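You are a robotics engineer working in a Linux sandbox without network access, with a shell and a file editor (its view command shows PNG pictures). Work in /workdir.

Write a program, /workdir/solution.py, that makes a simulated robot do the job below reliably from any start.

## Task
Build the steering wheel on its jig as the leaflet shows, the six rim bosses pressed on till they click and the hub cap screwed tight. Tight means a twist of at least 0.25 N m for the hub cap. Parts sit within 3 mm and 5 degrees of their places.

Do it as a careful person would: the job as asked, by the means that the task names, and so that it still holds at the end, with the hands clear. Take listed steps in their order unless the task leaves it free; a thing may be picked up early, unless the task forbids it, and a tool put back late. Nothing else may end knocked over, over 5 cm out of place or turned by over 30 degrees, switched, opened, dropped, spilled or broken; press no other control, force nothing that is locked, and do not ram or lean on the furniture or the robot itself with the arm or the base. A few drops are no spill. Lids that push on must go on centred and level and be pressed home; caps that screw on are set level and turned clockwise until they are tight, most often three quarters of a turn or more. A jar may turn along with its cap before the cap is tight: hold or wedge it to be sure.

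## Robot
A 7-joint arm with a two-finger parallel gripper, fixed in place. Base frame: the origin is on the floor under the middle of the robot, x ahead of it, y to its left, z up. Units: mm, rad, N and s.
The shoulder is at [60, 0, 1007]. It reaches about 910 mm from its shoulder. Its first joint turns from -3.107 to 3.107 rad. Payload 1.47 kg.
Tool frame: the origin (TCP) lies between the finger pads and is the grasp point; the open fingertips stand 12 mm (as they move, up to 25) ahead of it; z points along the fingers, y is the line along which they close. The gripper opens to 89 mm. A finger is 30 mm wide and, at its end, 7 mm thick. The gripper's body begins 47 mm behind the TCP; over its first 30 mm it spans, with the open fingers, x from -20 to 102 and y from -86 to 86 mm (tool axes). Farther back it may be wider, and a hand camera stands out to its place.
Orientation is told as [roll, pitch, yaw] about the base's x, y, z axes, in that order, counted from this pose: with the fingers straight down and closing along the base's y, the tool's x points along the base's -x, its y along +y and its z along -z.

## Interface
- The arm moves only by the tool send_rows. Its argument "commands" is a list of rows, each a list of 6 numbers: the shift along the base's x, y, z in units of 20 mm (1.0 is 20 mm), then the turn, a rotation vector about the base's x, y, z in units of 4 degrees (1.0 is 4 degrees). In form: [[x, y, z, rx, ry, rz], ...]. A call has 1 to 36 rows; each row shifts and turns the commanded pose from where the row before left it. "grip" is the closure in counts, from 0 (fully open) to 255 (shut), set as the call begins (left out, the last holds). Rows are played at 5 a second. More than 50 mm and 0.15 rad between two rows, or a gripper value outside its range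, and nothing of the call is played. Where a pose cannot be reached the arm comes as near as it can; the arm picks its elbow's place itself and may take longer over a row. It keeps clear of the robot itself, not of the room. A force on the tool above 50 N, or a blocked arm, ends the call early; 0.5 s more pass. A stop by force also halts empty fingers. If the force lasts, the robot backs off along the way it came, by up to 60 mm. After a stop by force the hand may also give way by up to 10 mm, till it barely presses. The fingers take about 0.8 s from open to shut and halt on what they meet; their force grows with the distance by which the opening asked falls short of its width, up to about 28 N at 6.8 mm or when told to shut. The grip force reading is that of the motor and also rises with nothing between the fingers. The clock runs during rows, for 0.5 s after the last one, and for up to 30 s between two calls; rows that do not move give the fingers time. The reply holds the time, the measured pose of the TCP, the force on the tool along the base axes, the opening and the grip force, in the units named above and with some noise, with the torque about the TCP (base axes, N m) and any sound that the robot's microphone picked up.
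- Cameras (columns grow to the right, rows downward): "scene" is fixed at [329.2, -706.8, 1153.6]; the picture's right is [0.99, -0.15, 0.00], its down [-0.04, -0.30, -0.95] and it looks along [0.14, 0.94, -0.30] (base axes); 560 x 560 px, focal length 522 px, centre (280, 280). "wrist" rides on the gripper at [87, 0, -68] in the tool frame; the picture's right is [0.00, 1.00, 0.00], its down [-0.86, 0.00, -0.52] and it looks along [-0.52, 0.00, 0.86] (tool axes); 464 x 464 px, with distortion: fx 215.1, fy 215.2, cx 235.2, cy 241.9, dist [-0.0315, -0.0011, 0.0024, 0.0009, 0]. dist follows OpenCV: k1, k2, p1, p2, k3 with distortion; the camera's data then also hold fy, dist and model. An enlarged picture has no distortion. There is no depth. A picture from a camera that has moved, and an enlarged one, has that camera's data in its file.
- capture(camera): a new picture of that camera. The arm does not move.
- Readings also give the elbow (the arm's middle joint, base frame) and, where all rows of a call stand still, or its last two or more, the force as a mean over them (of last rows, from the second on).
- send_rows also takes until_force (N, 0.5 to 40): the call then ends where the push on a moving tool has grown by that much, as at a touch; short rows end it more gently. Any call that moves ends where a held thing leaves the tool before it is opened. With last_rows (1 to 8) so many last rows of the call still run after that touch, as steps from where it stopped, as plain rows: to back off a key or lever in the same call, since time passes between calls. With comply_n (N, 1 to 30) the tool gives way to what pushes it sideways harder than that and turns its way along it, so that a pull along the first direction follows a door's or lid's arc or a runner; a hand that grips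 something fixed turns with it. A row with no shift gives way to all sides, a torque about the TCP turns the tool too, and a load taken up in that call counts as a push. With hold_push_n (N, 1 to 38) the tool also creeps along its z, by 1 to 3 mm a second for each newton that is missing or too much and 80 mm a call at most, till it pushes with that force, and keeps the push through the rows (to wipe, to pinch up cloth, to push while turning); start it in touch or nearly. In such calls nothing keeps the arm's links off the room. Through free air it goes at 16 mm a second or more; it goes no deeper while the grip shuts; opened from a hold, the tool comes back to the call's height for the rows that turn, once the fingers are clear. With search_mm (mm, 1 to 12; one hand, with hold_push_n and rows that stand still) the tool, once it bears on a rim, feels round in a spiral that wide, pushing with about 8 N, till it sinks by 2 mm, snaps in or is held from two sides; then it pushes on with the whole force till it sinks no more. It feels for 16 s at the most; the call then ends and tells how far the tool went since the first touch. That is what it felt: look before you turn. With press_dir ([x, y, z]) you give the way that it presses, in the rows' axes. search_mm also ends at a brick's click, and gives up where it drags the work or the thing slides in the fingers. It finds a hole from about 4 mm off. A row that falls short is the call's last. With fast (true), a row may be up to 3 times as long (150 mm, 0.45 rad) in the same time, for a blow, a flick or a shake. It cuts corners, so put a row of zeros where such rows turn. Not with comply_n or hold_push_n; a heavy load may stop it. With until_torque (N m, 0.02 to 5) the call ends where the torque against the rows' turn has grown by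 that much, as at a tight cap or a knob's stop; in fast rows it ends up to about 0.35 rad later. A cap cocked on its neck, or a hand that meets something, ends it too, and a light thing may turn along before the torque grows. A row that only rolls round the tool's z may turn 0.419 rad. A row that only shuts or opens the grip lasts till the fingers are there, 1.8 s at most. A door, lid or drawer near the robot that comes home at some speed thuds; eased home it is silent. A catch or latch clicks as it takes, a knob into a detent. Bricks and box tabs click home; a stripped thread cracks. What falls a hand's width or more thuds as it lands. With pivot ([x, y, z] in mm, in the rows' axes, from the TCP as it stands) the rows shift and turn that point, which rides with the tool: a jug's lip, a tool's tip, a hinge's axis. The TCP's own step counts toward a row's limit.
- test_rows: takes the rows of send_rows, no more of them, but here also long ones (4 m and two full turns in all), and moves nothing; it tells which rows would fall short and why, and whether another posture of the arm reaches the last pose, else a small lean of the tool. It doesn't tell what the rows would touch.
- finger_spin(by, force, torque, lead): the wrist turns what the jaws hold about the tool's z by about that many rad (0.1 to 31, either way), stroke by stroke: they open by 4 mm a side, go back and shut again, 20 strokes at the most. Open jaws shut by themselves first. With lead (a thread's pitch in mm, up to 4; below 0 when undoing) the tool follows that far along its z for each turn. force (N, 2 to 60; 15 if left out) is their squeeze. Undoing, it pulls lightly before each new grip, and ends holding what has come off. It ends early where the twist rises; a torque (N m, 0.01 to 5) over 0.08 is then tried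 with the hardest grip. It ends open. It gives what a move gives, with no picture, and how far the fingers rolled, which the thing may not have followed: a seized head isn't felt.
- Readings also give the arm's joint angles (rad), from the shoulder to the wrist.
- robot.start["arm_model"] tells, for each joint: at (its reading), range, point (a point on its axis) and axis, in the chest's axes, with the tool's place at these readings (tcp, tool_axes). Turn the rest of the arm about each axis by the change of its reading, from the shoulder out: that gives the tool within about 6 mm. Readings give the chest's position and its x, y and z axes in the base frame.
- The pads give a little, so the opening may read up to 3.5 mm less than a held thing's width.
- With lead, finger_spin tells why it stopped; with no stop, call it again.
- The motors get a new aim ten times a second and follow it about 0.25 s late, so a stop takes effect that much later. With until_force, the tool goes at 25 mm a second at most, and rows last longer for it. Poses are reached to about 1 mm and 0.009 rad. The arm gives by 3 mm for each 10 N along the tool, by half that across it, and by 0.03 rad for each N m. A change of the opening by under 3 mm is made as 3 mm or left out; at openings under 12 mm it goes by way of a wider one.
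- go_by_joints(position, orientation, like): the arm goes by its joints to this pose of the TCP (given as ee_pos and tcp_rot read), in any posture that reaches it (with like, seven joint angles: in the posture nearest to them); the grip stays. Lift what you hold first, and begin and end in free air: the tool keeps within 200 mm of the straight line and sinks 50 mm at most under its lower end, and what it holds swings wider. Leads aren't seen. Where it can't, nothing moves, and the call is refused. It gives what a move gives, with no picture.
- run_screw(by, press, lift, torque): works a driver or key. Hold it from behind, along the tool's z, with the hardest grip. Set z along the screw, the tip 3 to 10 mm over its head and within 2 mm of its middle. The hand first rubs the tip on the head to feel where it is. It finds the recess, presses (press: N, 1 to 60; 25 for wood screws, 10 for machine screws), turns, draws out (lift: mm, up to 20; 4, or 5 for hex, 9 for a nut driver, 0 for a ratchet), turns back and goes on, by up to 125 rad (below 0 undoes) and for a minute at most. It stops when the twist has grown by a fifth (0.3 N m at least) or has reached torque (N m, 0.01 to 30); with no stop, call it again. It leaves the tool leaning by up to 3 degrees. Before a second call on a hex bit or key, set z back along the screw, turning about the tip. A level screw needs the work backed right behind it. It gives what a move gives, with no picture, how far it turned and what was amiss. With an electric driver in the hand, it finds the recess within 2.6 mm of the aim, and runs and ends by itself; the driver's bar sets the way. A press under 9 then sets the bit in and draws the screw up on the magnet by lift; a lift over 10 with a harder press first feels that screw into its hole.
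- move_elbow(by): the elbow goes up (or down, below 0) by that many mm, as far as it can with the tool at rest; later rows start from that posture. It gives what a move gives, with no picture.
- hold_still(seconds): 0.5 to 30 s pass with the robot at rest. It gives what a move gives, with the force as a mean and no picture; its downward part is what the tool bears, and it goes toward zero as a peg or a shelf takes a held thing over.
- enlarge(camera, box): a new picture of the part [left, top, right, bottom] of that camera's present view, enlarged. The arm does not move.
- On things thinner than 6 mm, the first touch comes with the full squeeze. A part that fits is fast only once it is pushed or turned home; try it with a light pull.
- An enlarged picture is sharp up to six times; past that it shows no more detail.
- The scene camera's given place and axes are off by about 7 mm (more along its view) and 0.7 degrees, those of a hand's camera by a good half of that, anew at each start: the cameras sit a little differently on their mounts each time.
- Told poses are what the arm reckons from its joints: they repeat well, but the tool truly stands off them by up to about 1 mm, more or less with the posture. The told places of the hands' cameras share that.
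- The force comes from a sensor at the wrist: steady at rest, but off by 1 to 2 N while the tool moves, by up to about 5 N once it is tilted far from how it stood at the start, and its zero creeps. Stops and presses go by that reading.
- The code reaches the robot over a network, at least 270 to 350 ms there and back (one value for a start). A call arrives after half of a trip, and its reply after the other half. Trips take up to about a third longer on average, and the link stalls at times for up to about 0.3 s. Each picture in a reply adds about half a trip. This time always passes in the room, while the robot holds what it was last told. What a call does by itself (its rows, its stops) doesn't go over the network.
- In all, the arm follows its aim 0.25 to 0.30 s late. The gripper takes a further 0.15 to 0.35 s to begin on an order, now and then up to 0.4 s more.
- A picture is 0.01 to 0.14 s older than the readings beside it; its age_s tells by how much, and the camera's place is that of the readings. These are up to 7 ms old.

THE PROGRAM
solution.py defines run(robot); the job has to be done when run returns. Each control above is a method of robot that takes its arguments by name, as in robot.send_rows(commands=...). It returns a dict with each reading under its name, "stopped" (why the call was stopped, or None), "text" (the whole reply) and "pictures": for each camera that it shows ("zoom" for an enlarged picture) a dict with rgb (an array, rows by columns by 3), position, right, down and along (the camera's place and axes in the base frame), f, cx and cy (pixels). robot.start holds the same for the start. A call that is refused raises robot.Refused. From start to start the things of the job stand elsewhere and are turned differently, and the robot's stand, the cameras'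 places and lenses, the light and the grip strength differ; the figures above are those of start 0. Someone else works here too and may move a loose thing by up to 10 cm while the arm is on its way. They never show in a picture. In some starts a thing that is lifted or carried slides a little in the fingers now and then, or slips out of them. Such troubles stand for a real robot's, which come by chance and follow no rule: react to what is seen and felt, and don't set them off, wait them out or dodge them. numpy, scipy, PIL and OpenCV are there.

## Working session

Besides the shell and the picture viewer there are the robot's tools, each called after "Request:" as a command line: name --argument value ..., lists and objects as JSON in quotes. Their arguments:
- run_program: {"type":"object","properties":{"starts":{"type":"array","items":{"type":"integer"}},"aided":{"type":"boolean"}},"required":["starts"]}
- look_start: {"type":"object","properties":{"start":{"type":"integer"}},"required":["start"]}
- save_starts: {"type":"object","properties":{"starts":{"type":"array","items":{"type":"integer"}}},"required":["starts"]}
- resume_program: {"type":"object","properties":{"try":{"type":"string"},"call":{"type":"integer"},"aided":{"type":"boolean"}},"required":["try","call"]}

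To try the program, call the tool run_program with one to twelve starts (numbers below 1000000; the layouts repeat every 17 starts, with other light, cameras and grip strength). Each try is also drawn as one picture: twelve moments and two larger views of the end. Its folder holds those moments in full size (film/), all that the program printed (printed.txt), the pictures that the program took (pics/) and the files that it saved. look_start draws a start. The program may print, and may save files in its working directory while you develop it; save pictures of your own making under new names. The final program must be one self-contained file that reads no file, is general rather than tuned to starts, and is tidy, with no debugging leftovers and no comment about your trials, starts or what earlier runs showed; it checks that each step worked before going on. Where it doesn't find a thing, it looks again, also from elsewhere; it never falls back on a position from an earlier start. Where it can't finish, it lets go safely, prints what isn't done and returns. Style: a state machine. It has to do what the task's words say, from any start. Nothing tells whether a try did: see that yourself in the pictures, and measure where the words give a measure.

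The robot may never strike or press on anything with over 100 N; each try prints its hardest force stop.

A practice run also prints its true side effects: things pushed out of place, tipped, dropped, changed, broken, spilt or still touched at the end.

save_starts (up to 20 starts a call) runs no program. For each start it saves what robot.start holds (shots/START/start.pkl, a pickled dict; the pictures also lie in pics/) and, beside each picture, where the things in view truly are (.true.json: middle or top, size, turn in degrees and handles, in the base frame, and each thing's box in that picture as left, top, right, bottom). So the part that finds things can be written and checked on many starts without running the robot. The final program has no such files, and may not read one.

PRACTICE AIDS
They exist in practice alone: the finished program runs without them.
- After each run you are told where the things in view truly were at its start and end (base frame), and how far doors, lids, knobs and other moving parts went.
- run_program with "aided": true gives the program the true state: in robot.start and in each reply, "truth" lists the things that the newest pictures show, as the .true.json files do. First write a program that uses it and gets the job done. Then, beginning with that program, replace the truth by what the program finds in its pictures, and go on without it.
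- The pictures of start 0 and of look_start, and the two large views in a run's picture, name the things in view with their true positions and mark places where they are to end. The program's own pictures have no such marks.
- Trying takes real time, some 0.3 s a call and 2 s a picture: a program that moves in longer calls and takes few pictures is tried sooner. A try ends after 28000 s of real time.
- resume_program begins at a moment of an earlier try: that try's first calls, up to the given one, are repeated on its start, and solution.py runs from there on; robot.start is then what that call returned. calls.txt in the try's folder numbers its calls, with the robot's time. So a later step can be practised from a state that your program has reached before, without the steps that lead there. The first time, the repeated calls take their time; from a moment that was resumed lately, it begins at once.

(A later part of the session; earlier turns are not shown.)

```bash
cd /workdir/runs; awk '/^   #/{split($1,x,"#"); n=x[2]+0} n>=46 && n<=66' 044_start121/log.txt | cut -c1-190 | grep -v "^== recover\|^== survey" | head -30; ls 044_start121/ck* | head -5; echo; grep -n -B6 -A3 "above 50\|50 N" 044_start124/log.txt | cut -c1-260 | head -30
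```

```text
   #48 t68 send_ 7 {'grip': 1} p[ 339.2  352.7 1050.1] F[-0.2 -0.5  0.5] Mz0.05 op88.9 q[ 0.5 -0.4  0.3  2.3  0.2  0.8 -0.2] az0.9 
   fit40 segment sup 0.07 n190 try0/2 d[ 0.24 -1.04 -0.  ] r[ 0.   -0.    2.21] at[590.9  556.21 740.27] h87 up1.000
   fit41 segment sup 0.02 n90 try0/2 d[0.77 0.46 0.  ] r[ 0.    0.   -0.75] at[664.36 753.64 740.27] h-129 up1.000
   fit42 segment sup 0.06 n242 try0/2 d[-1.26 -0.51  0.  ] r[-0.   -0.    1.81] at[577.4  556.33 740.27] h91 up1.000
   fit43 segment sup 0.04 n248 try1/2 d[ 2.52 -1.22  0.  ] r[-0.    0.   -7.76] at[622.75 566.11 740.27] h121 up1.000
   fit44 segment sup 0.12 n185 try0/2 d[ 0.62 -0.75 -0.  ] r[0.   0.   0.13] at[-74.85 479.46 740.27] h91 up1.000
   fit45 segment sup 0.08 n369 try0/2 d[-1.11 -0.61  0.  ] r[ 0.   -0.    0.37] at[207.62 471.44 740.27] h92 up1.000
   #53 t76 send_ 16 {'grip': 1} p[ 465.  -195.5 1050. ] F[ 0.3 -0.3  0.4] Mz0.04 op88.9 q[-0.2 -0.4 -0.2  2.3 -0.1  0.8  0.1] az-0.5 
   fit46 segment sup 0.23 n360 try0/2 d[-0.11  0.08  0.  ] r[-0.   -0.   -0.36] at[ 233.03 -183.36  740.27] h4 up1.000
   fit47 segment sup 0.92 n371 try1/2 d[ 2.14 -1.32 -0.  ] r[-0.   -0.    0.75] at[ 442.65 -164.85  740.27] h-174 up1.000
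   fit48 segment sup 0.95 n376 try1/2 d[ 0.29  3.33 -0.  ] r[0.   0.   2.08] at[ 227.39 -539.12  740.27] h17 up1.000
   fit49 segment sup 0.79 n381 try0/6 d[-0.2   2.39  0.  ] r[-0.   -0.   -1.29] at[ 774.34 -472.44  740.27] h164 up1.000
   fit50 boss sup 0.91 n146 try1/2 d[-2.79  0.48 -0.  ] r[-0.   -0.    0.01] at[ 283.72 -205.17  740.27] h0 up1.000
   fit51 boss sup 0.93 n147 try1/2 d[ 2.06 -2.08  0.  ] r[ 0. -0. -0.] at[ 546.02 -573.81  740.27] h-0 up1.000
== choose real 93 
== look real 94 spoke at [581.74 520.85 753.27] r737 fetch False lean 0 twist -0.49 open 32 site [68.5 -0.   3. ]
   #60 t86 send_ 24 {'grip': 1} p[555.1 512.4 839. ] F[ 0.  -0.2  0.4] Mz0.0 op88.9 q[ 0.7  1.1  0.2  0.7 -0.2  1.3  0.5] az0.8 
   fit52 spoke sup 0.07 n381 try1/2 d[2.81 1.79 0.  ] r[-0.    0.   -4.96] at[491.1  500.88 740.27] h13 up1.000
LOOK: the spoke isn't where it was
   #62 t89 send_ 5 {} p[556.  511.9 879.3] F[ 0.1 -0.4  0.6] Mz0.01 op88.9 q[ 0.8  1.1  0.2  0.5 -0.2  1.5  0.5] az0.8 
SURVEY: there is no free way for the hand
   #63 t90 send_ 5 {} p[555.3 511.3 890.3] F[ 0.2 -0.4  0. ] Mz0.0 op88.9 q[ 0.8  1.2  0.2  0.4 -0.1  1.6  0.5] az0.8 out of reach, approached as far as the arm can: row 2 (row 2: the arm is
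SURVEY: there is no free way for the hand
   #64 t91 send_ 5 {} p[552.6 509.9 899.6] F[0.  0.  0.3] Mz0.0 op88.9 q[ 0.8  1.2  0.1  0.3 -0.1  1.6  0.5] az0.8 out of reach, approached as far as the arm can: row 2 (row 2: the arm is st
SURVEY: there is no free way for the hand
   #65 t93 send_ 5 {} p[551.8 508.9 908.5] F[-0.1 -0.6  0.3] Mz0.01 op88.9 q[ 0.8  1.2  0.1  0.4 -0.1  1.6  0.5] az0.8 out of reach, approached as far as the arm can: row 2 (row 2: the arm i
SURVEY: there is no free way for the hand
   #66 t94 send_ 5 {} p[550.4 507.7 918.3] F[-0.3  0.  -0.4] Mz0.01 op88.9 q[ 0.8  1.2  0.1  0.4 -0.1  1.6  0.5] az0.8 out of reach, approached as far as the arm can: row 2 (row 2: the arm i
SURVEY: there is no free way for the hand
044_start121/ck0059_choose.pk
044_start121/ck0061_recover.pk
044_start121/ck0062_recover.pk
044_start121/ck0063_recover.pk
044_start121/ck0064_recover.pk

680-   #461 t766 send_ 28 {'grip': 1} p[796.1 141.9 836.2] F[ 0.5 -2.9  0. ] Mz0.17 op88.3 q[ 0.4  0.9 -0.4  1.3  0.5  0.6  2.5] az0.2 
681-   fit238 boss sup 0.81 n135 try1/3 d[ 0.03 -2.88 -0.  ] r[ 0. -0.  0.] at[827.16 141.88 752.67] h0 up-1.000
682-== grip real 1016 
683-   #463 t769 send_ 3 {'grip': 132} p[812.1 142.1 799.7] F[ 0.3 -3.1 -0.3] Mz0.18 op42.5 q[ 0.4  1.  -0.3  1.2  0.5  0.6  2.5] az0.2 
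684-   fit239 boss sup 0.70 n137 try0/3 d[-0.62 -0.63 -0.  ] r[ 0. -0.  0.] at[826.54 141.25 752.67] h0 up-1.000
685-   #465 t772 send_ 8 {'until_force': 6} p[824.5 143.9 773.2] F[ 0.5 -2.7  0. ] Mz0.15 op42.5 q[ 0.4  1.1 -0.3  1.1  0.5  0.6  2.5] az0.2 
686:   #466 t774 send_ 1 {'grip': 254} p[826.1 144.3 777.1] F[ 0.2 -2.6  1.6] Mz0.17 op0.0 q[ 0.4  1.1 -0.3  1.1  0.5  0.6  2.5] az0.2 stops so far: 1, the hardest at 50 N | stopped in row 1: the force on the tool passed its limit at 50 N (the readings are fro
687-GRIP: the fingers closed to 0 mm, which is not on the rim boss
688-== recover real 1022 
689:   #467 t776 send_ 5 {} p[809.1 140.9 813.1] F[ 0.5 -3.   0. ] Mz0.18 op0.0 q[ 0.4  1.  -0.4  1.2  0.5  0.6  2.5] az0.2 stops so far: 1, the hardest at 50 N
690-== survey real 1024 
691:   #468 t781 send_ 23 {'grip': 1} p[798.7 136.6 970.1] F[ 0.5 -3.2  0. ] Mz0.22 op88.3 q[ 0.1  0.7  0.1  1.3 -0.1  0.7  0.1] az0.2 stops so far: 1, the hardest at 50 N
692-   fit240 boss sup 0.99 n156 try1/2 d[1.09 1.85 0.  ] r[ 0. -0. -0.] at[839.13 141.78 740.67] h-0 up1.000
693-== survey real 1030 
694-== choose real 1030 
695-== look real 1030 rim boss at [839.13 141.78 746.67] r792 fetch True lean 21 twist -0.18 open 43 site [11.47  0.    6.68]
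696:   #471 t784 send_ 6 {'grip': 1} p[816.5 141.4 836.2] F[ 0.5 -2.6 -0.2] Mz0.14 op88.3 q[ 0.2  1.   0.   1.1 -0.1  0.7  0.3] az0.2 stops so far: 1, the hardest at 50 N
697-   fit241 boss sup 0.91 n133 try0/1 d[0.22 0.08 0.  ] r[ 0.    0.   -0.01] at[839.35 141.86 740.67] h-0 up1.000
698-== grip real 1032 
699:   #473 t787 send_ 3 {'grip': 132} p[831.1 141.5 798.6] F[ 0.3 -2.7 -0.5] Mz0.13 op43.7 q[ 0.2  1.1  0.   0.9 -0.1  0.7  0.3] az0.2 stops so far: 1, the hardest at 50 N
700-   fit242 boss sup 0.97 n135 try0/1 d[-0.    0.02  0.  ] r[ 0.    0.   -0.01] at[839.35 141.88 740.67] h-0 up1.000
701:   #475 t790 send_ 8 {'until_force': 6} p[841.8 141.3 770.7] F[ 0.3 -2.5 -0.3] Mz0.12 op43.7 q[ 0.2  1.2  0.   0.8 -0.1  0.8  0.3] az0.2 stops so far: 1, the hardest at 50 N
702:   #476 t792 send_ 1 {'grip': 254} p[841.7 141.4 770.8] F[ 0.4 -2.4 -0.3] Mz0.12 op26.4 q[ 0.2  1.2  0.   0.8 -0.1  0.8  0.3] az0.2 stops so far: 1, the hardest at 50 N
703:   #477 t793 send_ 4 {} p[841.6 141.8 803.4] F[ 0.4 -2.6 -0.9] Mz0.13 op26.4 q[ 0.2  1.2  0.   0.8 -0.1  0.8  0.3] az0.2 stops so far: 1, the hardest at 50 N
704-== carry real 1039 
705-   fit243 boss sup 0.94 n101 try0/1 d[ 0.2   0.99 -0.33] r[ 0.03  0.56 -0.57] at[839.26 141.06 773.04] h0 up1.000
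706-== park real 1040 
707:   #479 t796 send_ 6 {} p[680.3 123.1 801.7] F[ 0.1 -2.6 -1. ] Mz0.13 op26.4 q[ 0.2  0.6 -0.   1.9 -0.2  0.3  0.4] az0.2 stops so far: 1, the hardest at 50 N
708-   fit244 boss sup 0.96 n100 try0/1 d[ 0.19  0.08 -0.23] r[ 0.19 -0.   -0.02] at[678.09 122.35 772.99] h1 up1.000
709:   #481 t798 send_ 1 {'until_force': 8} p[680.5 122.7 798.5] F[ 1.  -2.2 -1.1] Mz0.1 op26.4 q[ 0.2  0.6 -0.   1.9 -0.2  0.3  0.4] az0.2 stops so far: 1, the hardest at 50 N
```

```bash
cd /workdir/dev; wc -l p*.py; cat p5_arm.py
```

```text
   100 p0_head.py
   145 p1_shape.py
   159 p2_models.py
   237 p3_view.py
   162 p4_kinds.py
   167 p5_arm.py
   420 p6_plan.py
   571 p7_machine.py
   188 p9_debug.py
  2149 total


# ---------------------------------------------------------------- the arm

ZERO_ORIENTATION = np.diag([-1.0, 1.0, -1.0, 1.0])
POINTING_DOWN = np.diag([1.0, -1.0, -1.0, 1.0])
FULLY_OPEN = 89
STILL = [0.0] * 6


class Setback(Exception):
    """A step didn't work out as it should."""


def reachable(tool, slack=0.0):
    """Whether the arm is long enough for this pose, with its wrist off its column and off the ends of its range."""
    x, y, z = -apply(inverse(tool), SHOULDER)
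    return (np.hypot(z - 247, np.hypot(x, y) - 76) < 640 + slack and abs(np.arctan2(y, x)) < 2.8 + slack / 40
            and radius_of(apply(tool, -Z * 247)) > 200 - slack)


def from_station(azimuth, radius, height, twist=0.0, roll=0.0, pitch=0.0):
    """A tool pose in terms of the arm: with no twist the camera is on the outside; pitch points the fingers outward."""
    place = SHOULDER * (1, 1, 0) + (*polar(radius, azimuth), height)
    return pose(place, Z * azimuth) @ pose(turn=(roll, -pitch, 0)) @ yawed(twist) @ POINTING_DOWN


def azimuth_of(point):
    return np.arctan2(point[1] - SHOULDER[1], point[0] - SHOULDER[0])


def radius_of(point):
    return length(point[:2] - SHOULDER[:2])


def station_of(tool):
    azimuth = azimuth_of(tool[:3, 3])
    frame = yawed(-azimuth) @ tool @ POINTING_DOWN
    swing = unit(np.cross(Z, frame[:3, 2])) * off_upright(frame)
    twist = heading(pose(turn=-swing) @ frame)
    return np.array([azimuth, radius_of(tool[:3, 3]), tool[2, 3], twist, swing[0], -swing[1]])


def pointing_down(place, twist):
    return from_station(azimuth_of(place), radius_of(place), place[2], twist)


class Arm:
    """The robot's controls, with the commanded pose and the hand camera's calibration kept track of."""

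    def __init__(self, robot):
        self.robot = robot
        self.read(robot.start)
        self.aim = self.tool
        self.lens = View(robot.start["pictures"]["wrist"])
        self.mount = inverse(self.tool) @ self.lens.told
        self.correction = np.eye(4)
        self.heard, self.asked, self.cramped = "", FULLY_OPEN, False

    def read(self, reply):
        turn = Rotation.from_euler("xyz", reply["tcp_rot"]).as_rotvec()
        self.tool = pose(reply["ee_pos"], turn) @ ZERO_ORIENTATION
        self.opening = float(reply["opening"])
        self.joints = reply["joint angles"]
        self.force = np.array(reply["wrist_force"], float)

    @property
    def squeezing(self):
        return self.opening > self.asked + 5

    @property
    def askew(self):
        """Whether the elbow has wandered off to one side or the wrist has flipped."""
        aside = self.joints[0] - azimuth_of(apply(self.tool, -Z * 247))
        return abs(aside) > 1.2 or abs(self.joints[4]) > 1.8 or self.joints[5] < 0

    def call(self, name, **arguments):
        try:
            reply = getattr(self.robot, name)(**arguments)
        except self.robot.Refused as refusal:
            raise Setback(f"{name} was refused: {refusal}") from refusal
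        if "ee_pos" in reply:
            self.read(reply)
        self.heard += str(reply.get("heard", ""))
        return reply

    def rows_through(self, targets, pace):
        rows, here = [], self.aim
        for target in targets:
            shift, turn = target[:3, 3] - here[:3, 3], turn_between(here, target)
            count = int(max(length(shift) / pace, length(turn) / 0.14)) + 1
            rows += [[float(value) / count for value in (*shift / 20, *np.degrees(turn) / 4)]] * count
            here = target
        return rows

    def play(self, rows, end, opening=None, **options):
        """Plays rows that lead to the pose 'end' and gives the last reply."""
        if opening is not None:
            self.asked = opening
            options["grip"] = int(np.clip(round((89.3 - opening) / 0.351), 0, 255))
        for first in range(0, len(rows), 36):
            reply = self.call("send_rows", commands=rows[first:first + 36], **options)
            if reply["stopped"]:
                break
        self.aim = self.tool if reply["stopped"] else end
        return reply

    def move(self, *targets, opening=None, pace=46.0, **options):
        """A move through free air; what it misses its end by is partly made up for in the next one."""
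        reply = self.play(self.rows_through(targets, pace), targets[-1], opening, **options)
        if reply["stopped"] or length((self.tool - self.aim)[:3, 3]) > 4:
            self.aim, self.cramped = self.tool, not reply["stopped"]
            raise Setback(f"a move fell short: {reply['stopped'] or 'out of reach'}")
        self.aim = shifted(self.aim, 0.4 * (self.tool - self.aim)[:3, 3])

    def back_off(self, shift):
        """A short way out of trouble; the next move starts from wherever it ends."""
        end = shifted(self.aim, shift)
        self.play(self.rows_through([end], 12.0) + [STILL], end)
        self.aim = self.tool

    def feel(self, target, force, pace=4.0):
        """A move that ends at a touch; gives the reply."""
        start, way = self.aim, unit((target - self.aim)[:3, 3])
        reply = self.play(self.rows_through([target], pace), target, until_force=force)
        if reply["stopped"]:
            self.aim = shifted(start, way * (way @ (self.tool - start)[:3, 3]))
        return reply

    def push_down(self, limit, done):
        """From a touch on, pushes ever harder and gives way to the sides, till it is done or the force is at its limit."""
        zero = self.force
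        for _ in range(16):
            force = self.force - zero
            if done() or force[2] > limit - 1.5 or length(force) > limit + 2:
                break
            depth = min(3.5, (limit - force[2]) / 2.8)
            target = shifted(self.aim, (*force[:2] / 6, -depth))
            self.play(self.rows_through([target], 2.0) + [STILL], target)

    def grip(self, opening):
        self.play([STILL], self.aim, opening)

    def swing_to(self, tool):
        """Goes by the joints into the posture with the elbow up."""
        azimuth, _, _, twist, _, _ = station_of(tool)
        orientation = Rotation.from_matrix((tool @ ZERO_ORIENTATION)[:3, :3]).as_euler("xyz")
        self.call("go_by_joints", position=tool[:3, 3].tolist(), orientation=orientation.tolist(),
                  like=[float(azimuth), 0.0, 0.0, 1.9, 0.0, 1.2, float(-twist)])
        self.aim, self.cramped = self.tool, False

    def look(self, points=None):
        """A picture from the hand's camera, enlarged to show these points, or else all of its view."""
        size = min(self.lens.rgb.shape[:2])
        box = [0, 0, size, size]
        if points is not None:
            self.lens.camera = self.tool @ self.mount @ self.correction
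            pixels = np.clip(self.lens.project(points), 0, size)
            side = int(np.clip(1.1 * np.ptp(pixels, axis=0).max() + 16, size / 6 + 1, size))
            left, top = np.clip((pixels.min(0) + pixels.max(0) - side) / 2, 0, size - side).astype(int).tolist()
            box = [left, top, left + side, top + side]
        view = View(self.call("enlarge", camera="wrist", box=box)["pictures"]["zoom"])
        self.mount[:3, 3] += 0.25 * (inverse(self.tool) @ view.told - self.mount)[:3, 3]
        self.tool = view.told @ inverse(self.mount)
        view.camera, view.tool = view.told @ self.correction, self.tool
        view.hand = (hand_shape(round(self.opening)), self.tool, 1.5)
        return view
```

```bash
cd /workdir/dev; cat p6_plan.py
```

```text
# ---------------------------------------------------------------- planning

HOVER = 70.0            # how far the hand stands back from a grasp to look
TRAVEL_HEIGHT = 60.0    # over the bench; the wheel and all loose parts are lower
ON_ITS_SIDE = 1.7       # turned back at least so far, an overturned part doesn't fall on its back again
TILTS = np.radians([0, 5, 9, 13, 17, 21, 25, 30, 35, 40, 45])


def tilted(tilt, way):
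    """The direction that is tilted so far from straight down, toward this heading."""
    return np.array([*polar(np.sin(tilt), way), -np.cos(tilt)])


LEANS = np.array([tilted(tilt, way) for tilt, way in product(np.radians(np.arange(0, 81, 4)), np.arange(24) * PI / 12)])


def release(kind, held, opening, side):
    """The pose over the origin in which a held part can be let go with this side as nearly up as the hand allows."""
    wanted = held[:3, :3] @ side
    ups = np.vstack([LEANS, wanted])
    lowest = (apply(held, kind.shape.hull) @ ups.T).min(0)
    gap = np.maximum(lowest + 1 - (hand_points(opening) @ ups.T).min(0), 0)
    fall = ups @ apply(held, kind.middle) - lowest + gap - kind.middle[2]
    off = np.arccos(np.clip(ups @ wanted, -1, 1))
    rocks_back = (abs(off - 1.35) < 0.24) & (kind is BOSS)      # its dome outweighs its foot
    best = (off + 0.012 * gap + rocks_back + 10 * ((gap > 12) | (fall > 55) | (ups[:, 2] > -0.15))).argmin()
    swing = np.cross(ups[best], -Z)
    frame = POINTING_DOWN @ pose(turn=unit(swing) * np.arcsin(min(length(swing), 1))) @ held
    return shifted(frame, (*-apply(frame, kind.middle)[:2], gap[best] - apply(frame, kind.shape.hull)[:, 2].min()))


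@dataclass
class Grasp:
    part: Part
    site: Site
    angle: float
    tool: np.ndarray
    width: float
    opening: int
    cost: float
    margin: float = 2.5

    @property
    def hover(self):
        return self.tool @ pose(-Z * HOVER)

    def squared(self, held):
        """How a part that lay so between the open fingers lies once the pads have turned it square."""
        line = held[:3, :3] @ (*polar(1.0, self.angle), 0)
        turn = np.cross(line, Y * np.sign(line[1]))
        return turned_about(apply(held, self.site.point), unit(turn) * np.arcsin(length(turn))) @ held


@dataclass(eq=False)
class Seat:
    """A place on the wheel, as a pose in the jig's frame."""
    kind: Kind
    index: int
    pose: np.ndarray
    cost: float = 0.0


class Bench:
    """What is known of the bench, and the plans that follow from it."""

    def __init__(self):
        self.jig = self.leaflet = None
        self.wheel = JIG
        self.filled = []
        self.loose = []
        self.ground = []

    @property
    def level(self):
        return self.jig[2, 3]

    @property
    def clear_height(self):
        """The height above which nothing is in the way."""
        return max([self.level + TRAVEL_HEIGHT] + [part.hull[:, 2].max() + 10 for part in self.loose])

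    def free_seats(self, kind):
        taken = [seat.index for seat in self.filled if seat.kind is kind]
        return [Seat(kind, index, frame) for index, frame in enumerate(kind.seats) if index not in taken]

    def due(self):
        """The kind of part that the leaflet asks for next."""
        return next(filter(self.free_seats, KINDS), None)

    def unaccounted(self, kind):
        return len(self.free_seats(kind)) > sum(part.kind is kind for part in self.loose)

    def on_seat(self, seat):
        return Part(seat.kind, self.jig @ seat.pose)

    def parts(self):
        """All known parts, loose or fitted."""
        return self.loose + [self.on_seat(seat) for seat in self.filled]

    def is_new(self, part):
        """Whether a part could lie there, besides all that is known."""
        return np.mean([self.room(point[None]) < -1 for point in apply(part.pose, part.kind.probes[0])]) < 0.15

    def seat_under(self, part):
        """The free seat that the part lies on, home or not yet pressed or screwed down, if any."""
        return next((seat for seat in self.free_seats(part.kind) for proud in (0, 0.5, 1)
                     if part.apart(shifted(self.on_seat(seat).pose, Z * proud * part.kind.proud)) < 3), None)

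    def set_filled(self, seats):
        self.filled, self.wheel = seats, Shape()
        self.wheel.add(JIG, np.eye(4))
        for seat in seats:
            self.wheel.add(seat.kind.shape, seat.pose)

    def off_ground(self, points):
        """How far these points lie outside of the area where things have been seen on the bench."""
        sides = ConvexHull(np.vstack(self.ground)[:, :2]).equations
        return (points[:, :2] @ sides[:, :2].T + sides[:, 2]).max()

    def surrounded(self, view, place, radius):
        """Whether the view shows the bench or the jig round this place."""
        around = place + ring(radius, -10, 16)
        return radius_of(place) < 930 and np.maximum(view.shows("grey", around), view.shows("tan", around)).mean() > 0.4

    def could_lie(self, part, view):
        """Whether a part that seems to be there is in full view, and neither a known thing nor a drawing on the leaflet."""
        middle = part.middle[None]
        if view.inside(view.project(part.hull)).mean() < 0.8:
            return False
        if self.leaflet is not None:
            into = inverse(self.leaflet)
            if LEAFLET.hides(apply(into, middle), (into @ view.camera)[:3, 3], 0)[0]:
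                return False
        return self.surrounded(view, part.middle, part.kind.size + 12) and self.unaccounted(part.kind) and self.room(middle) > 6

    def evidence(self, view, kind):
        """What each pixel says for (1) or against (-1) a further part of this kind; known things say little."""
        known = {material: view.covered([(p.kind.shape, p.pose) for p in self.parts() if p.kind.material == material])
                 for material in ("wood", "brass")}
        hub = view.covered([(HUB, self.jig)]) & ~known["wood"]
        chart = 2 * np.maximum(view.classes[kind.material], view.classes["bronze"] * (kind.material == "brass")) - 1
        chart = np.where(known[kind.material] | hub, np.minimum(chart, 0.2), chart)
        return np.where(view.covered([view.hand] + [(LEAFLET, self.leaflet)] * (self.leaflet is not None)), 0, chart)

    def suspects(self, view, kind):
        """The places where the view shows more of this kind's material than is known, the largest first."""
        patches = cv2.morphologyEx(np.uint8(self.evidence(view, kind) > 0.3), cv2.MORPH_OPEN, np.ones((4, 4)))
        _, _, sizes, centres = cv2.connectedComponentsWithStats(cv2.morphologyEx(patches, cv2.MORPH_CLOSE, np.ones((15, 15))))
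        places = view.on_level(centres[1:], self.level + 20)
        areas = sizes[1:, cv2.CC_STAT_AREA] * (np.linalg.norm(places - view.camera[:3, 3], axis=1) / view.focal) ** 2
        return [place for area, place in sorted(zip(areas, places), key=lambda pair: -pair[0])
                if 150 < area < 9000 and self.off_ground(place[None]) < 200
                and (length(place - self.jig[:3, 3]) < 170 or self.surrounded(view, place, kind.size + 20))]

    def find_anyhow(self, views, kind, place):
        """The part that best explains the views of this place, in whatever pose, and the support for it."""
        charts = [cv2.GaussianBlur(np.float32(self.evidence(view, kind)), (0, 0), 2.5) for view in views]
        fits = []
        for guess in rough_poses(views, charts, kind, place, self.level):
            frame, support = locate(views, kind, [guess], pose(apply(guess, kind.middle)), ANYHOW, self.covers())
            shown = max(view.values(chart, apply(frame, kind.probes[0])).mean() for view, chart in zip(views, charts))
            credible = (shown > 0.05 or kind is CAP) and self.is_new(Part(kind, frame))     # the cap mirrors all colours
            fits.append((Part(kind, frame), support * credible))
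        return max(fits, key=lambda pair: pair[1] + 0.04 * pair[0].pose[2, 2])

    def forget_near(self, place):
        self.loose = [part for part in self.loose if length((part.middle - place)[:2]) > 150 + part.kind.size]

    def in_the_way(self, part):
        """Whether the part lies on the jig, or where the handle of a spoke is still to come."""
        skin = apply(inverse(self.jig) @ part.pose, part.kind.shape.skin)
        for seat in self.free_seats(SPOKE):
            x, y, z = apply(inverse(seat.pose), skin).T
            if ((x > 120) & (x < 176) & (abs(y) < 13) & (z > -4)).any():
                return True
        return np.linalg.norm(skin[:, :2], axis=1).min() < 135

    def covers(self, but=None):
        """All that may hide a thing in a picture."""
        things = [(self.wheel, self.jig, 0.0)] + [(p.kind.shape, p.pose, 0.0) for p in self.loose if p is not but]
        return things + ([] if self.leaflet is None else [(LEAFLET, self.leaflet, 0.0)])

    def room_above(self, points):
        """The clearance, beyond a safe margin, from the leaflet and from the robot's own column."""
        room = np.linalg.norm((points - SHOULDER)[:, :2], axis=1).min() - 95
        if self.leaflet is not None:
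            room = min(room, LEAFLET.clearances(apply(inverse(self.leaflet), points)).min() - 12)
        return room

    def room(self, points, but=None):
        """The clearance of these points from everything on the bench."""
        room, low = self.room_above(points) + 4, points[points[:, 2] < self.clear_height + 15]
        things = [(self.wheel, self.jig, self.jig[:3, 3], 175)]
        things += [(p.kind.shape, p.pose, p.middle, p.kind.size) for p in self.loose if p is not but]
        for shape, frame, middle, size in things:
            near = low[np.linalg.norm(low - middle, axis=1) < size + 30]
            room = shape.clearances(apply(inverse(frame), near), 22.0).min(initial=room)
        return room

    def hand_room(self, tool, opening, but=None):
        return self.room(apply(tool, hand_points(opening)), but)

    def grasps_at(self, part, site, angle, z):
        """Grasps with the fingers along z: wide or narrow on their way in, as deep as the bench allows or shallower."""
        contact, tip, floor = apply(part.pose, site.point) + Z * site.rise, fingertip(site.width), self.level + site.floor
        on_edge = part.kind.round and lean(part.pose) > 1.0
        y = unit(np.cross(z, part.pose[:3, :3] @ (Z * np.sign(np.cos(angle)) if on_edge else (*polar(1.0, angle + PI / 2), 0))))
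        tool = np.eye(4)
        tool[:3, :3] = np.c_[np.cross(y, z), y, z]
        slant, depth = tool[2, 0], site.depth
        from_corner = (contact[2] - floor) / (abs(slant) - z[2]) if abs(slant) > 0.19 else 15.0
        tool[:3, 3] = contact - tool[:3, :3] @ (np.sign(slant) * min(from_corner - 15, 0), 0, tip - depth)
        if not reachable(tool, 3):
            return
        skin = apply(inverse(tool) @ part.pose, part.kind.shape.skin)
        between = skin[(abs(skin[:, 0]) < 17) & (skin[:, 2] < tip) & (skin[:, 2] > tip - 45), 1]
        if not len(between) or np.ptp(between) > site.width + 11:
            return
        tool = tool @ pose(Y * (between.min() + between.max()) / 2)
        cost = site.cost + 10 * lean(tool) + 5 * abs(y[2]) + 0.3 * abs(station_of(tool)[3])
        width = np.ptp(between)
        for spare in (16, 8):
            opening = int(width + spare)
            lowest = min(apply(tool, hand_points(gap))[:, 2].min() for gap in (opening, round(width)))
            least = max(floor - lowest, 0) / -z[2]
            for back in (least, least + 4, least + 9.5):
                if depth - back >= 2.5:
                    penalty = 8 / (depth - back) - 8 / depth + (16 - spare) / 12
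                    yield Grasp(part, site, angle, tool @ pose(-Z * back), width, opening, cost + penalty)

    def feasible(self, grasp):
        """Whether the grasp is within reach and the hand meets nothing else on its way in."""
        steps = [(grasp.tool @ pose(-Z * back), grasp.opening) for back in (0, 12, 25, 45)] + [(grasp.hover, FULLY_OPEN)]
        return (reachable(grasp.tool) and reachable(grasp.hover, 2)
                and all(self.hand_room(*step, grasp.part) > grasp.margin for step in steps))

    def grasps(self, part, site, tilts):
        """The feasible grasps: square to a part that leans, then from the least tilt on."""
        outward = azimuth_of(apply(part.pose, site.point))
        square = outward + wrap(heading(part.pose) + site.angles[0] - outward, PI / 2)
        ways = [outward, square] if abs(square - outward) > 0.05 else [outward]
        fans = [[tilted(tilt, way) for way in ways[:1 + bool(tilt)]] for tilt in tilts]
        if 0.05 < lean(part.pose) < 0.7:
            fans.insert(0, [-part.pose[:3, 2] * np.sign(part.pose[2, 2])])
        for fan in fans:
            found = [grasp for z in fan for angle in site.angles for grasp in self.grasps_at(part, site, angle, z)]
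            yield from filter(self.feasible, sorted(found, key=lambda grasp: grasp.cost))

    def seat_for(self, kind, held, width):
        """The best free seat for a part that lies so in the hand."""
        seats = []
        for seat, spin in product(self.free_seats(kind), np.arange(24 if kind.round else 1) * PI / 12):
            tool = self.jig @ seat.pose @ yawed(spin) @ inverse(held)
            if reachable(tool) and lean(tool) < 0.3 and tool[2, 2] < 0:
                seats.append(Seat(kind, seat.index, seat.pose @ yawed(spin), abs(station_of(tool)[3])))
        for seat in sorted(seats, key=lambda s: s.cost):
            tool = self.jig @ seat.pose @ inverse(held)
            if (min(self.hand_room(tool, round(width + spare)) for spare in (0, 14)) > 0
                    and self.hand_room(tool @ pose(-Z * HOVER), FULLY_OPEN) > 3):
                return seat
        return None

    def fitting_grasp(self, part):
        """The best grasp by which the part can go straight to a seat."""
        best = None
        for grasp in islice(self.grasps(part, part.kind.sites[0], TILTS[:3]), 2 if part.kind.round else 6):
            seat = self.seat_for(part.kind, inverse(grasp.tool) @ part.pose, grasp.width)
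            if seat:
                grasp.cost += seat.cost
                best = grasp if best is None or grasp.cost < best.cost else best
        return best

    def turning_grasp(self, part):
        """The grasp that best allows to turn an overturned part back; the hand is tilted beforehand the other way."""
        outward, found = azimuth_of(part.middle), []
        for site, quarter, tilt in product(part.kind.sites, range(4), TILTS[::2] + 0.13):
            on_rim = part.kind.round and lean(part.pose) < 1.0
            way = (outward if on_rim else heading(part.pose, 2 * part.kind.round) + site.angles[0]) + quarter * PI / 2
            if tilt < 0.5 or abs(np.sin(way - outward)) > 0.75:
                for angle in site.angles:
                    for grasp in islice(self.grasps_at(part, site, angle, tilted(tilt, way)), 1):
                        left = off_upright(release(part.kind, inverse(grasp.tool) @ part.pose, grasp.opening, Z))
                        found += [(grasp.cost + 30 * left, grasp)] * int(left < ON_ITS_SIDE)
        return next(filter(self.feasible, (grasp for _, grasp in sorted(found, key=lambda pair: pair[0]))), None)

    def fetching_grasp(self, part):
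        """A grasp that is only good enough to bring the part to a better place."""
        turning = off_upright(part.pose) > 0.8 and self.turning_grasp(part)
        found = (next(self.grasps(part, site, TILTS), None) for site in part.kind.sites)
        return turning or min(filter(None, found), key=lambda grasp: grasp.cost, default=None)

    def narrow_grasp(self, part, twist, x=0.0, y=0.0):
        """A boss's grasp from straight above, with the fingers hardly apart, and the room round them."""
        tool = pointing_down(part.middle, twist)
        across = apply(inverse(tool), part.hull)[:, 1]
        width, depth = np.ptp(across), min(part.middle[2] - part.hull[:, 2].min() - 1.5, 4.5)
        tool = tool @ pose((x, y + (across.min() + across.max()) / 2, depth - fingertip(width)))
        grasp = Grasp(part, part.kind.sites[0], 0.0, tool, width, round(width + 4), abs(x), margin=-0.3)
        return grasp, min(self.hand_room(tool @ pose(-Z * back), grasp.opening, part) for back in (0, 3))

    def tight_grasp(self, part):
        """The grasp that has the most room round a boss in a narrow place, if that is enough."""
        best = best_within(lambda x: min(self.narrow_grasp(part, *x)[1], 3) - 0.003 * x[1] ** 2, (PI / 2, 12, 0.5))
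        grasp, room = self.narrow_grasp(part, *best)
        return grasp if room > grasp.margin and self.feasible(grasp) else None

    def rubbing(self, part, shifts):
        """How much deeper than where it lies the part would get into other things at these shifts."""
        skin = apply(part.pose, part.kind.shape.skin[::3]) + Z * 1.5
        return min(self.room(skin, part), 0) - min(self.room(skin + shift, part) for shift in shifts)

    def way_out(self, grasp):
        """The shifts that lift a gripped part, if need be by way of a slide from under something."""
        for distance, way in [(0, 0), *product((12, 24, 36), np.arange(12) * PI / 6)]:
            aside = np.array([*polar(distance, way), 1.0])
            shifts = [aside / 2] + [aside + Z * height for height in (0, 6, 12, 20, 31)]
            rooms = (self.hand_room(shifted(grasp.tool, shift), round(grasp.width), grasp.part) for shift in shifts)
            if self.rubbing(grasp.part, shifts) < 1 and all(room > 0 for room in rooms):
                return [aside] * bool(distance) + [aside + Z * 7, aside + Z * 31]
        return [Z * 8, Z * 32]

    def nudge_for(self, part):
        """Where the closed fingertips bear on a boss, and their shift, that slides or tips it to where it has more room."""
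        start, top = part.pose, part.middle * (1, 1, 0) + Z * (part.hull[:, 2].max() + fingertip(0))

        def freedom(x):
            shift = np.array([x[0], x[1], 0])
            rubbing = self.rubbing(part, [shift * share for share in (0.3, 0.6, 1)])
            part.pose = shifted(start, shift)
            room = self.narrow_grasp(part, x[2])[1]
            part.pose = start
            return min(room, 6) - 5 * max(rubbing, 0) - 0.01 * length(shift)

        def bearing(x):
            return pointing_down(top, x[2]) @ pose((x[0], x[1], 0))

        def room_for(x):
            return min(self.hand_room(shifted(bearing(x), shift * share), 0, part) for share in (0, 0.5, 1))

        shift = np.array([*best_within(freedom, (25, 25, PI / 2))[:2], 0])
        if lean(part.pose) > 1.0 and abs(unit(shift) @ part.pose[:3, 2]) > 0.5:
            shift = 24 * unit(shift) - 9 * Z
        best = best_within(lambda x: min(room_for(x), 3) - 0.05 * length(x * (1, 3, 1)), (13, 5, PI / 2))
        return (bearing(best), shift) if room_for(best) > 0.3 and reachable(bearing(best)) else None

    def hooks(self, part, way):
        """Poses within reach that have the closed fingertips just behind the part, for a push along 'way'."""
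        for height, point in product((3, 11), sorted((apply(part.pose, site.point) for site in part.kind.sites), key=radius_of)):
            for tilt in np.arange(0, 1.0, 0.08):
                tool = from_station(azimuth_of(point), radius_of(point), self.level + height, pitch=tilt)
                behind = (shifted(tool @ pose((15, 0, -fingertip(0))), -way * back) for back in range(0, 70, 2))
                tool = next((tool for tool in behind if self.hand_room(tool, 0) > 2.5), None)
                if tool is not None and reachable(tool) and reachable(shifted(tool, Z * 40)):
                    yield tool

    def stroke_for(self, part):
        """Where a push starts, and its shift, that brings the part to a place where it can be gripped."""
        start, skin = part.pose, apply(part.pose, part.kind.shape.skin[::4])
        for turn, distance in product((0, 0.5, -0.5, 1, -1, 1.6, -1.6, 2.3, -2.3, PI), (80, 40)):
            shift = -np.array([*polar(distance, azimuth_of(part.middle) + turn), 0])
            rooms = [self.room(skin + shift * share, part) for share in np.linspace(0, 1, 5)]
            part.pose = shifted(start, shift)
            better = min(rooms) >= min(rooms[0] - 1, 3) and self.fetching_grasp(part)
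            part.pose = start
            for tool in self.hooks(part, unit(shift)) if better else ():
                steps = [shifted(tool, shift * share) for share in (0.25, 0.5, 0.75, 1)]
                if all(reachable(step) and self.hand_room(step, 0, part) > 2.5 for step in steps):
                    return tool, shift
        return None

    def parking_place(self, part, held, opening):
        """A free place on the bench to let a held part go: its pose then, and the pose in which it should come to rest."""
        kind = part.kind
        freed = release(kind, held, opening, Z)
        upright = off_upright(freed) < ON_ITS_SIDE
        freed = freed if upright else release(kind, held, opening, -Z)
        rest = turned_about(kind.middle, X * PI * (not upright))
        rest = pose(apply(freed, kind.middle) * (1, 1, 0), Z * heading(freed)) @ pose(-kind.middle * (1, 1, 0)) @ rest
        azimuth = azimuth_of(self.jig[:3, 3])
        spots = [from_station(azimuth + along / radius, radius, self.level)[:3, 3]
                 for radius in range(330, 650, 30) for along in range(-750, 751, 30)]
        for spot in sorted(spots, key=lambda spot: length(spot - part.middle) + 0.5 * radius_of(spot)):
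            for turn in sorted(np.arange(-6, 6) * PI / 6, key=abs):
                frame = pose(spot, Z * (heading(part.pose) - heading(freed) + turn))
                parked, tool = Part(kind, frame @ rest), frame @ freed @ inverse(held)
                sideways = abs(np.sin(heading(tool, 2) - azimuth_of(spot))) > 0.85
                if (np.linalg.norm((parked.hull - self.jig[:3, 3])[:, :2], axis=1).min() > 200
                        and reachable(tool, -20) and (lean(tool) < 0.85 or sideways) and self.off_ground(parked.hull) < 0
                        and self.room(apply(parked.pose, kind.shape.skin[::4])) > 16
                        and self.hand_room(tool, opening) > 6 and self.hand_room(tool @ pose(-Z * HOVER), opening) > 6
                        and (kind is not self.due() or (self.fitting_grasp if upright else self.turning_grasp)(parked))):
                    return frame @ freed, parked.pose
        raise Setback(f"there is no room to set the {kind.name} down")

    def route(self, start, end, points):
        """Tool poses from start to end: up, round the robot's column and clear of the leaflet, and down."""
        first, last = station_of(start), station_of(end)
        last[0] = first[0] + wrap(last[0] - first[0])
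        for station, tool in ((first, start), (last, end)):
            station[2] += max(self.clear_height - apply(tool, points)[:, 2].min(), 0)
        best = (-np.inf, [])
        for twist, limit in product((last[3], last[3] - np.copysign(2 * PI, last[3])), (2000, 620, 540, 460, 380)):
            last[3] = twist
            inward = [np.minimum(station, (np.inf, limit, np.inf, np.inf, np.inf, np.inf)) for station in (first, last)]
            stations, poses = [first, *inward, last], [from_station(*first)]
            for a, b in zip(stations[:-1], stations[1:]):
                change = b - a
                distance = length((change[0] * max(a[1], b[1]), change[1], change[2]))
                count = int(np.ceil(max(distance / 45, length((change[0] + change[3], *change[4:])) / 0.135)))
                poses += [from_station(*(a + change * (k + 1) / count)) for k in range(count)]
            poses = [shifted(tool, Z * max(self.clear_height - apply(tool, points)[:, 2].min(), 0)) for tool in poses]
            room = min(min(self.room_above(apply(tool, points)), 0) - 100 * (not reachable(tool, 6)) for tool in poses)
            best = max(best, (room, poses), key=lambda option: option[0])
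            if room >= 0:
                break
        if best[0] < -8:
            raise Setback("there is no free way for the hand")
        return best[1] + [end]
```

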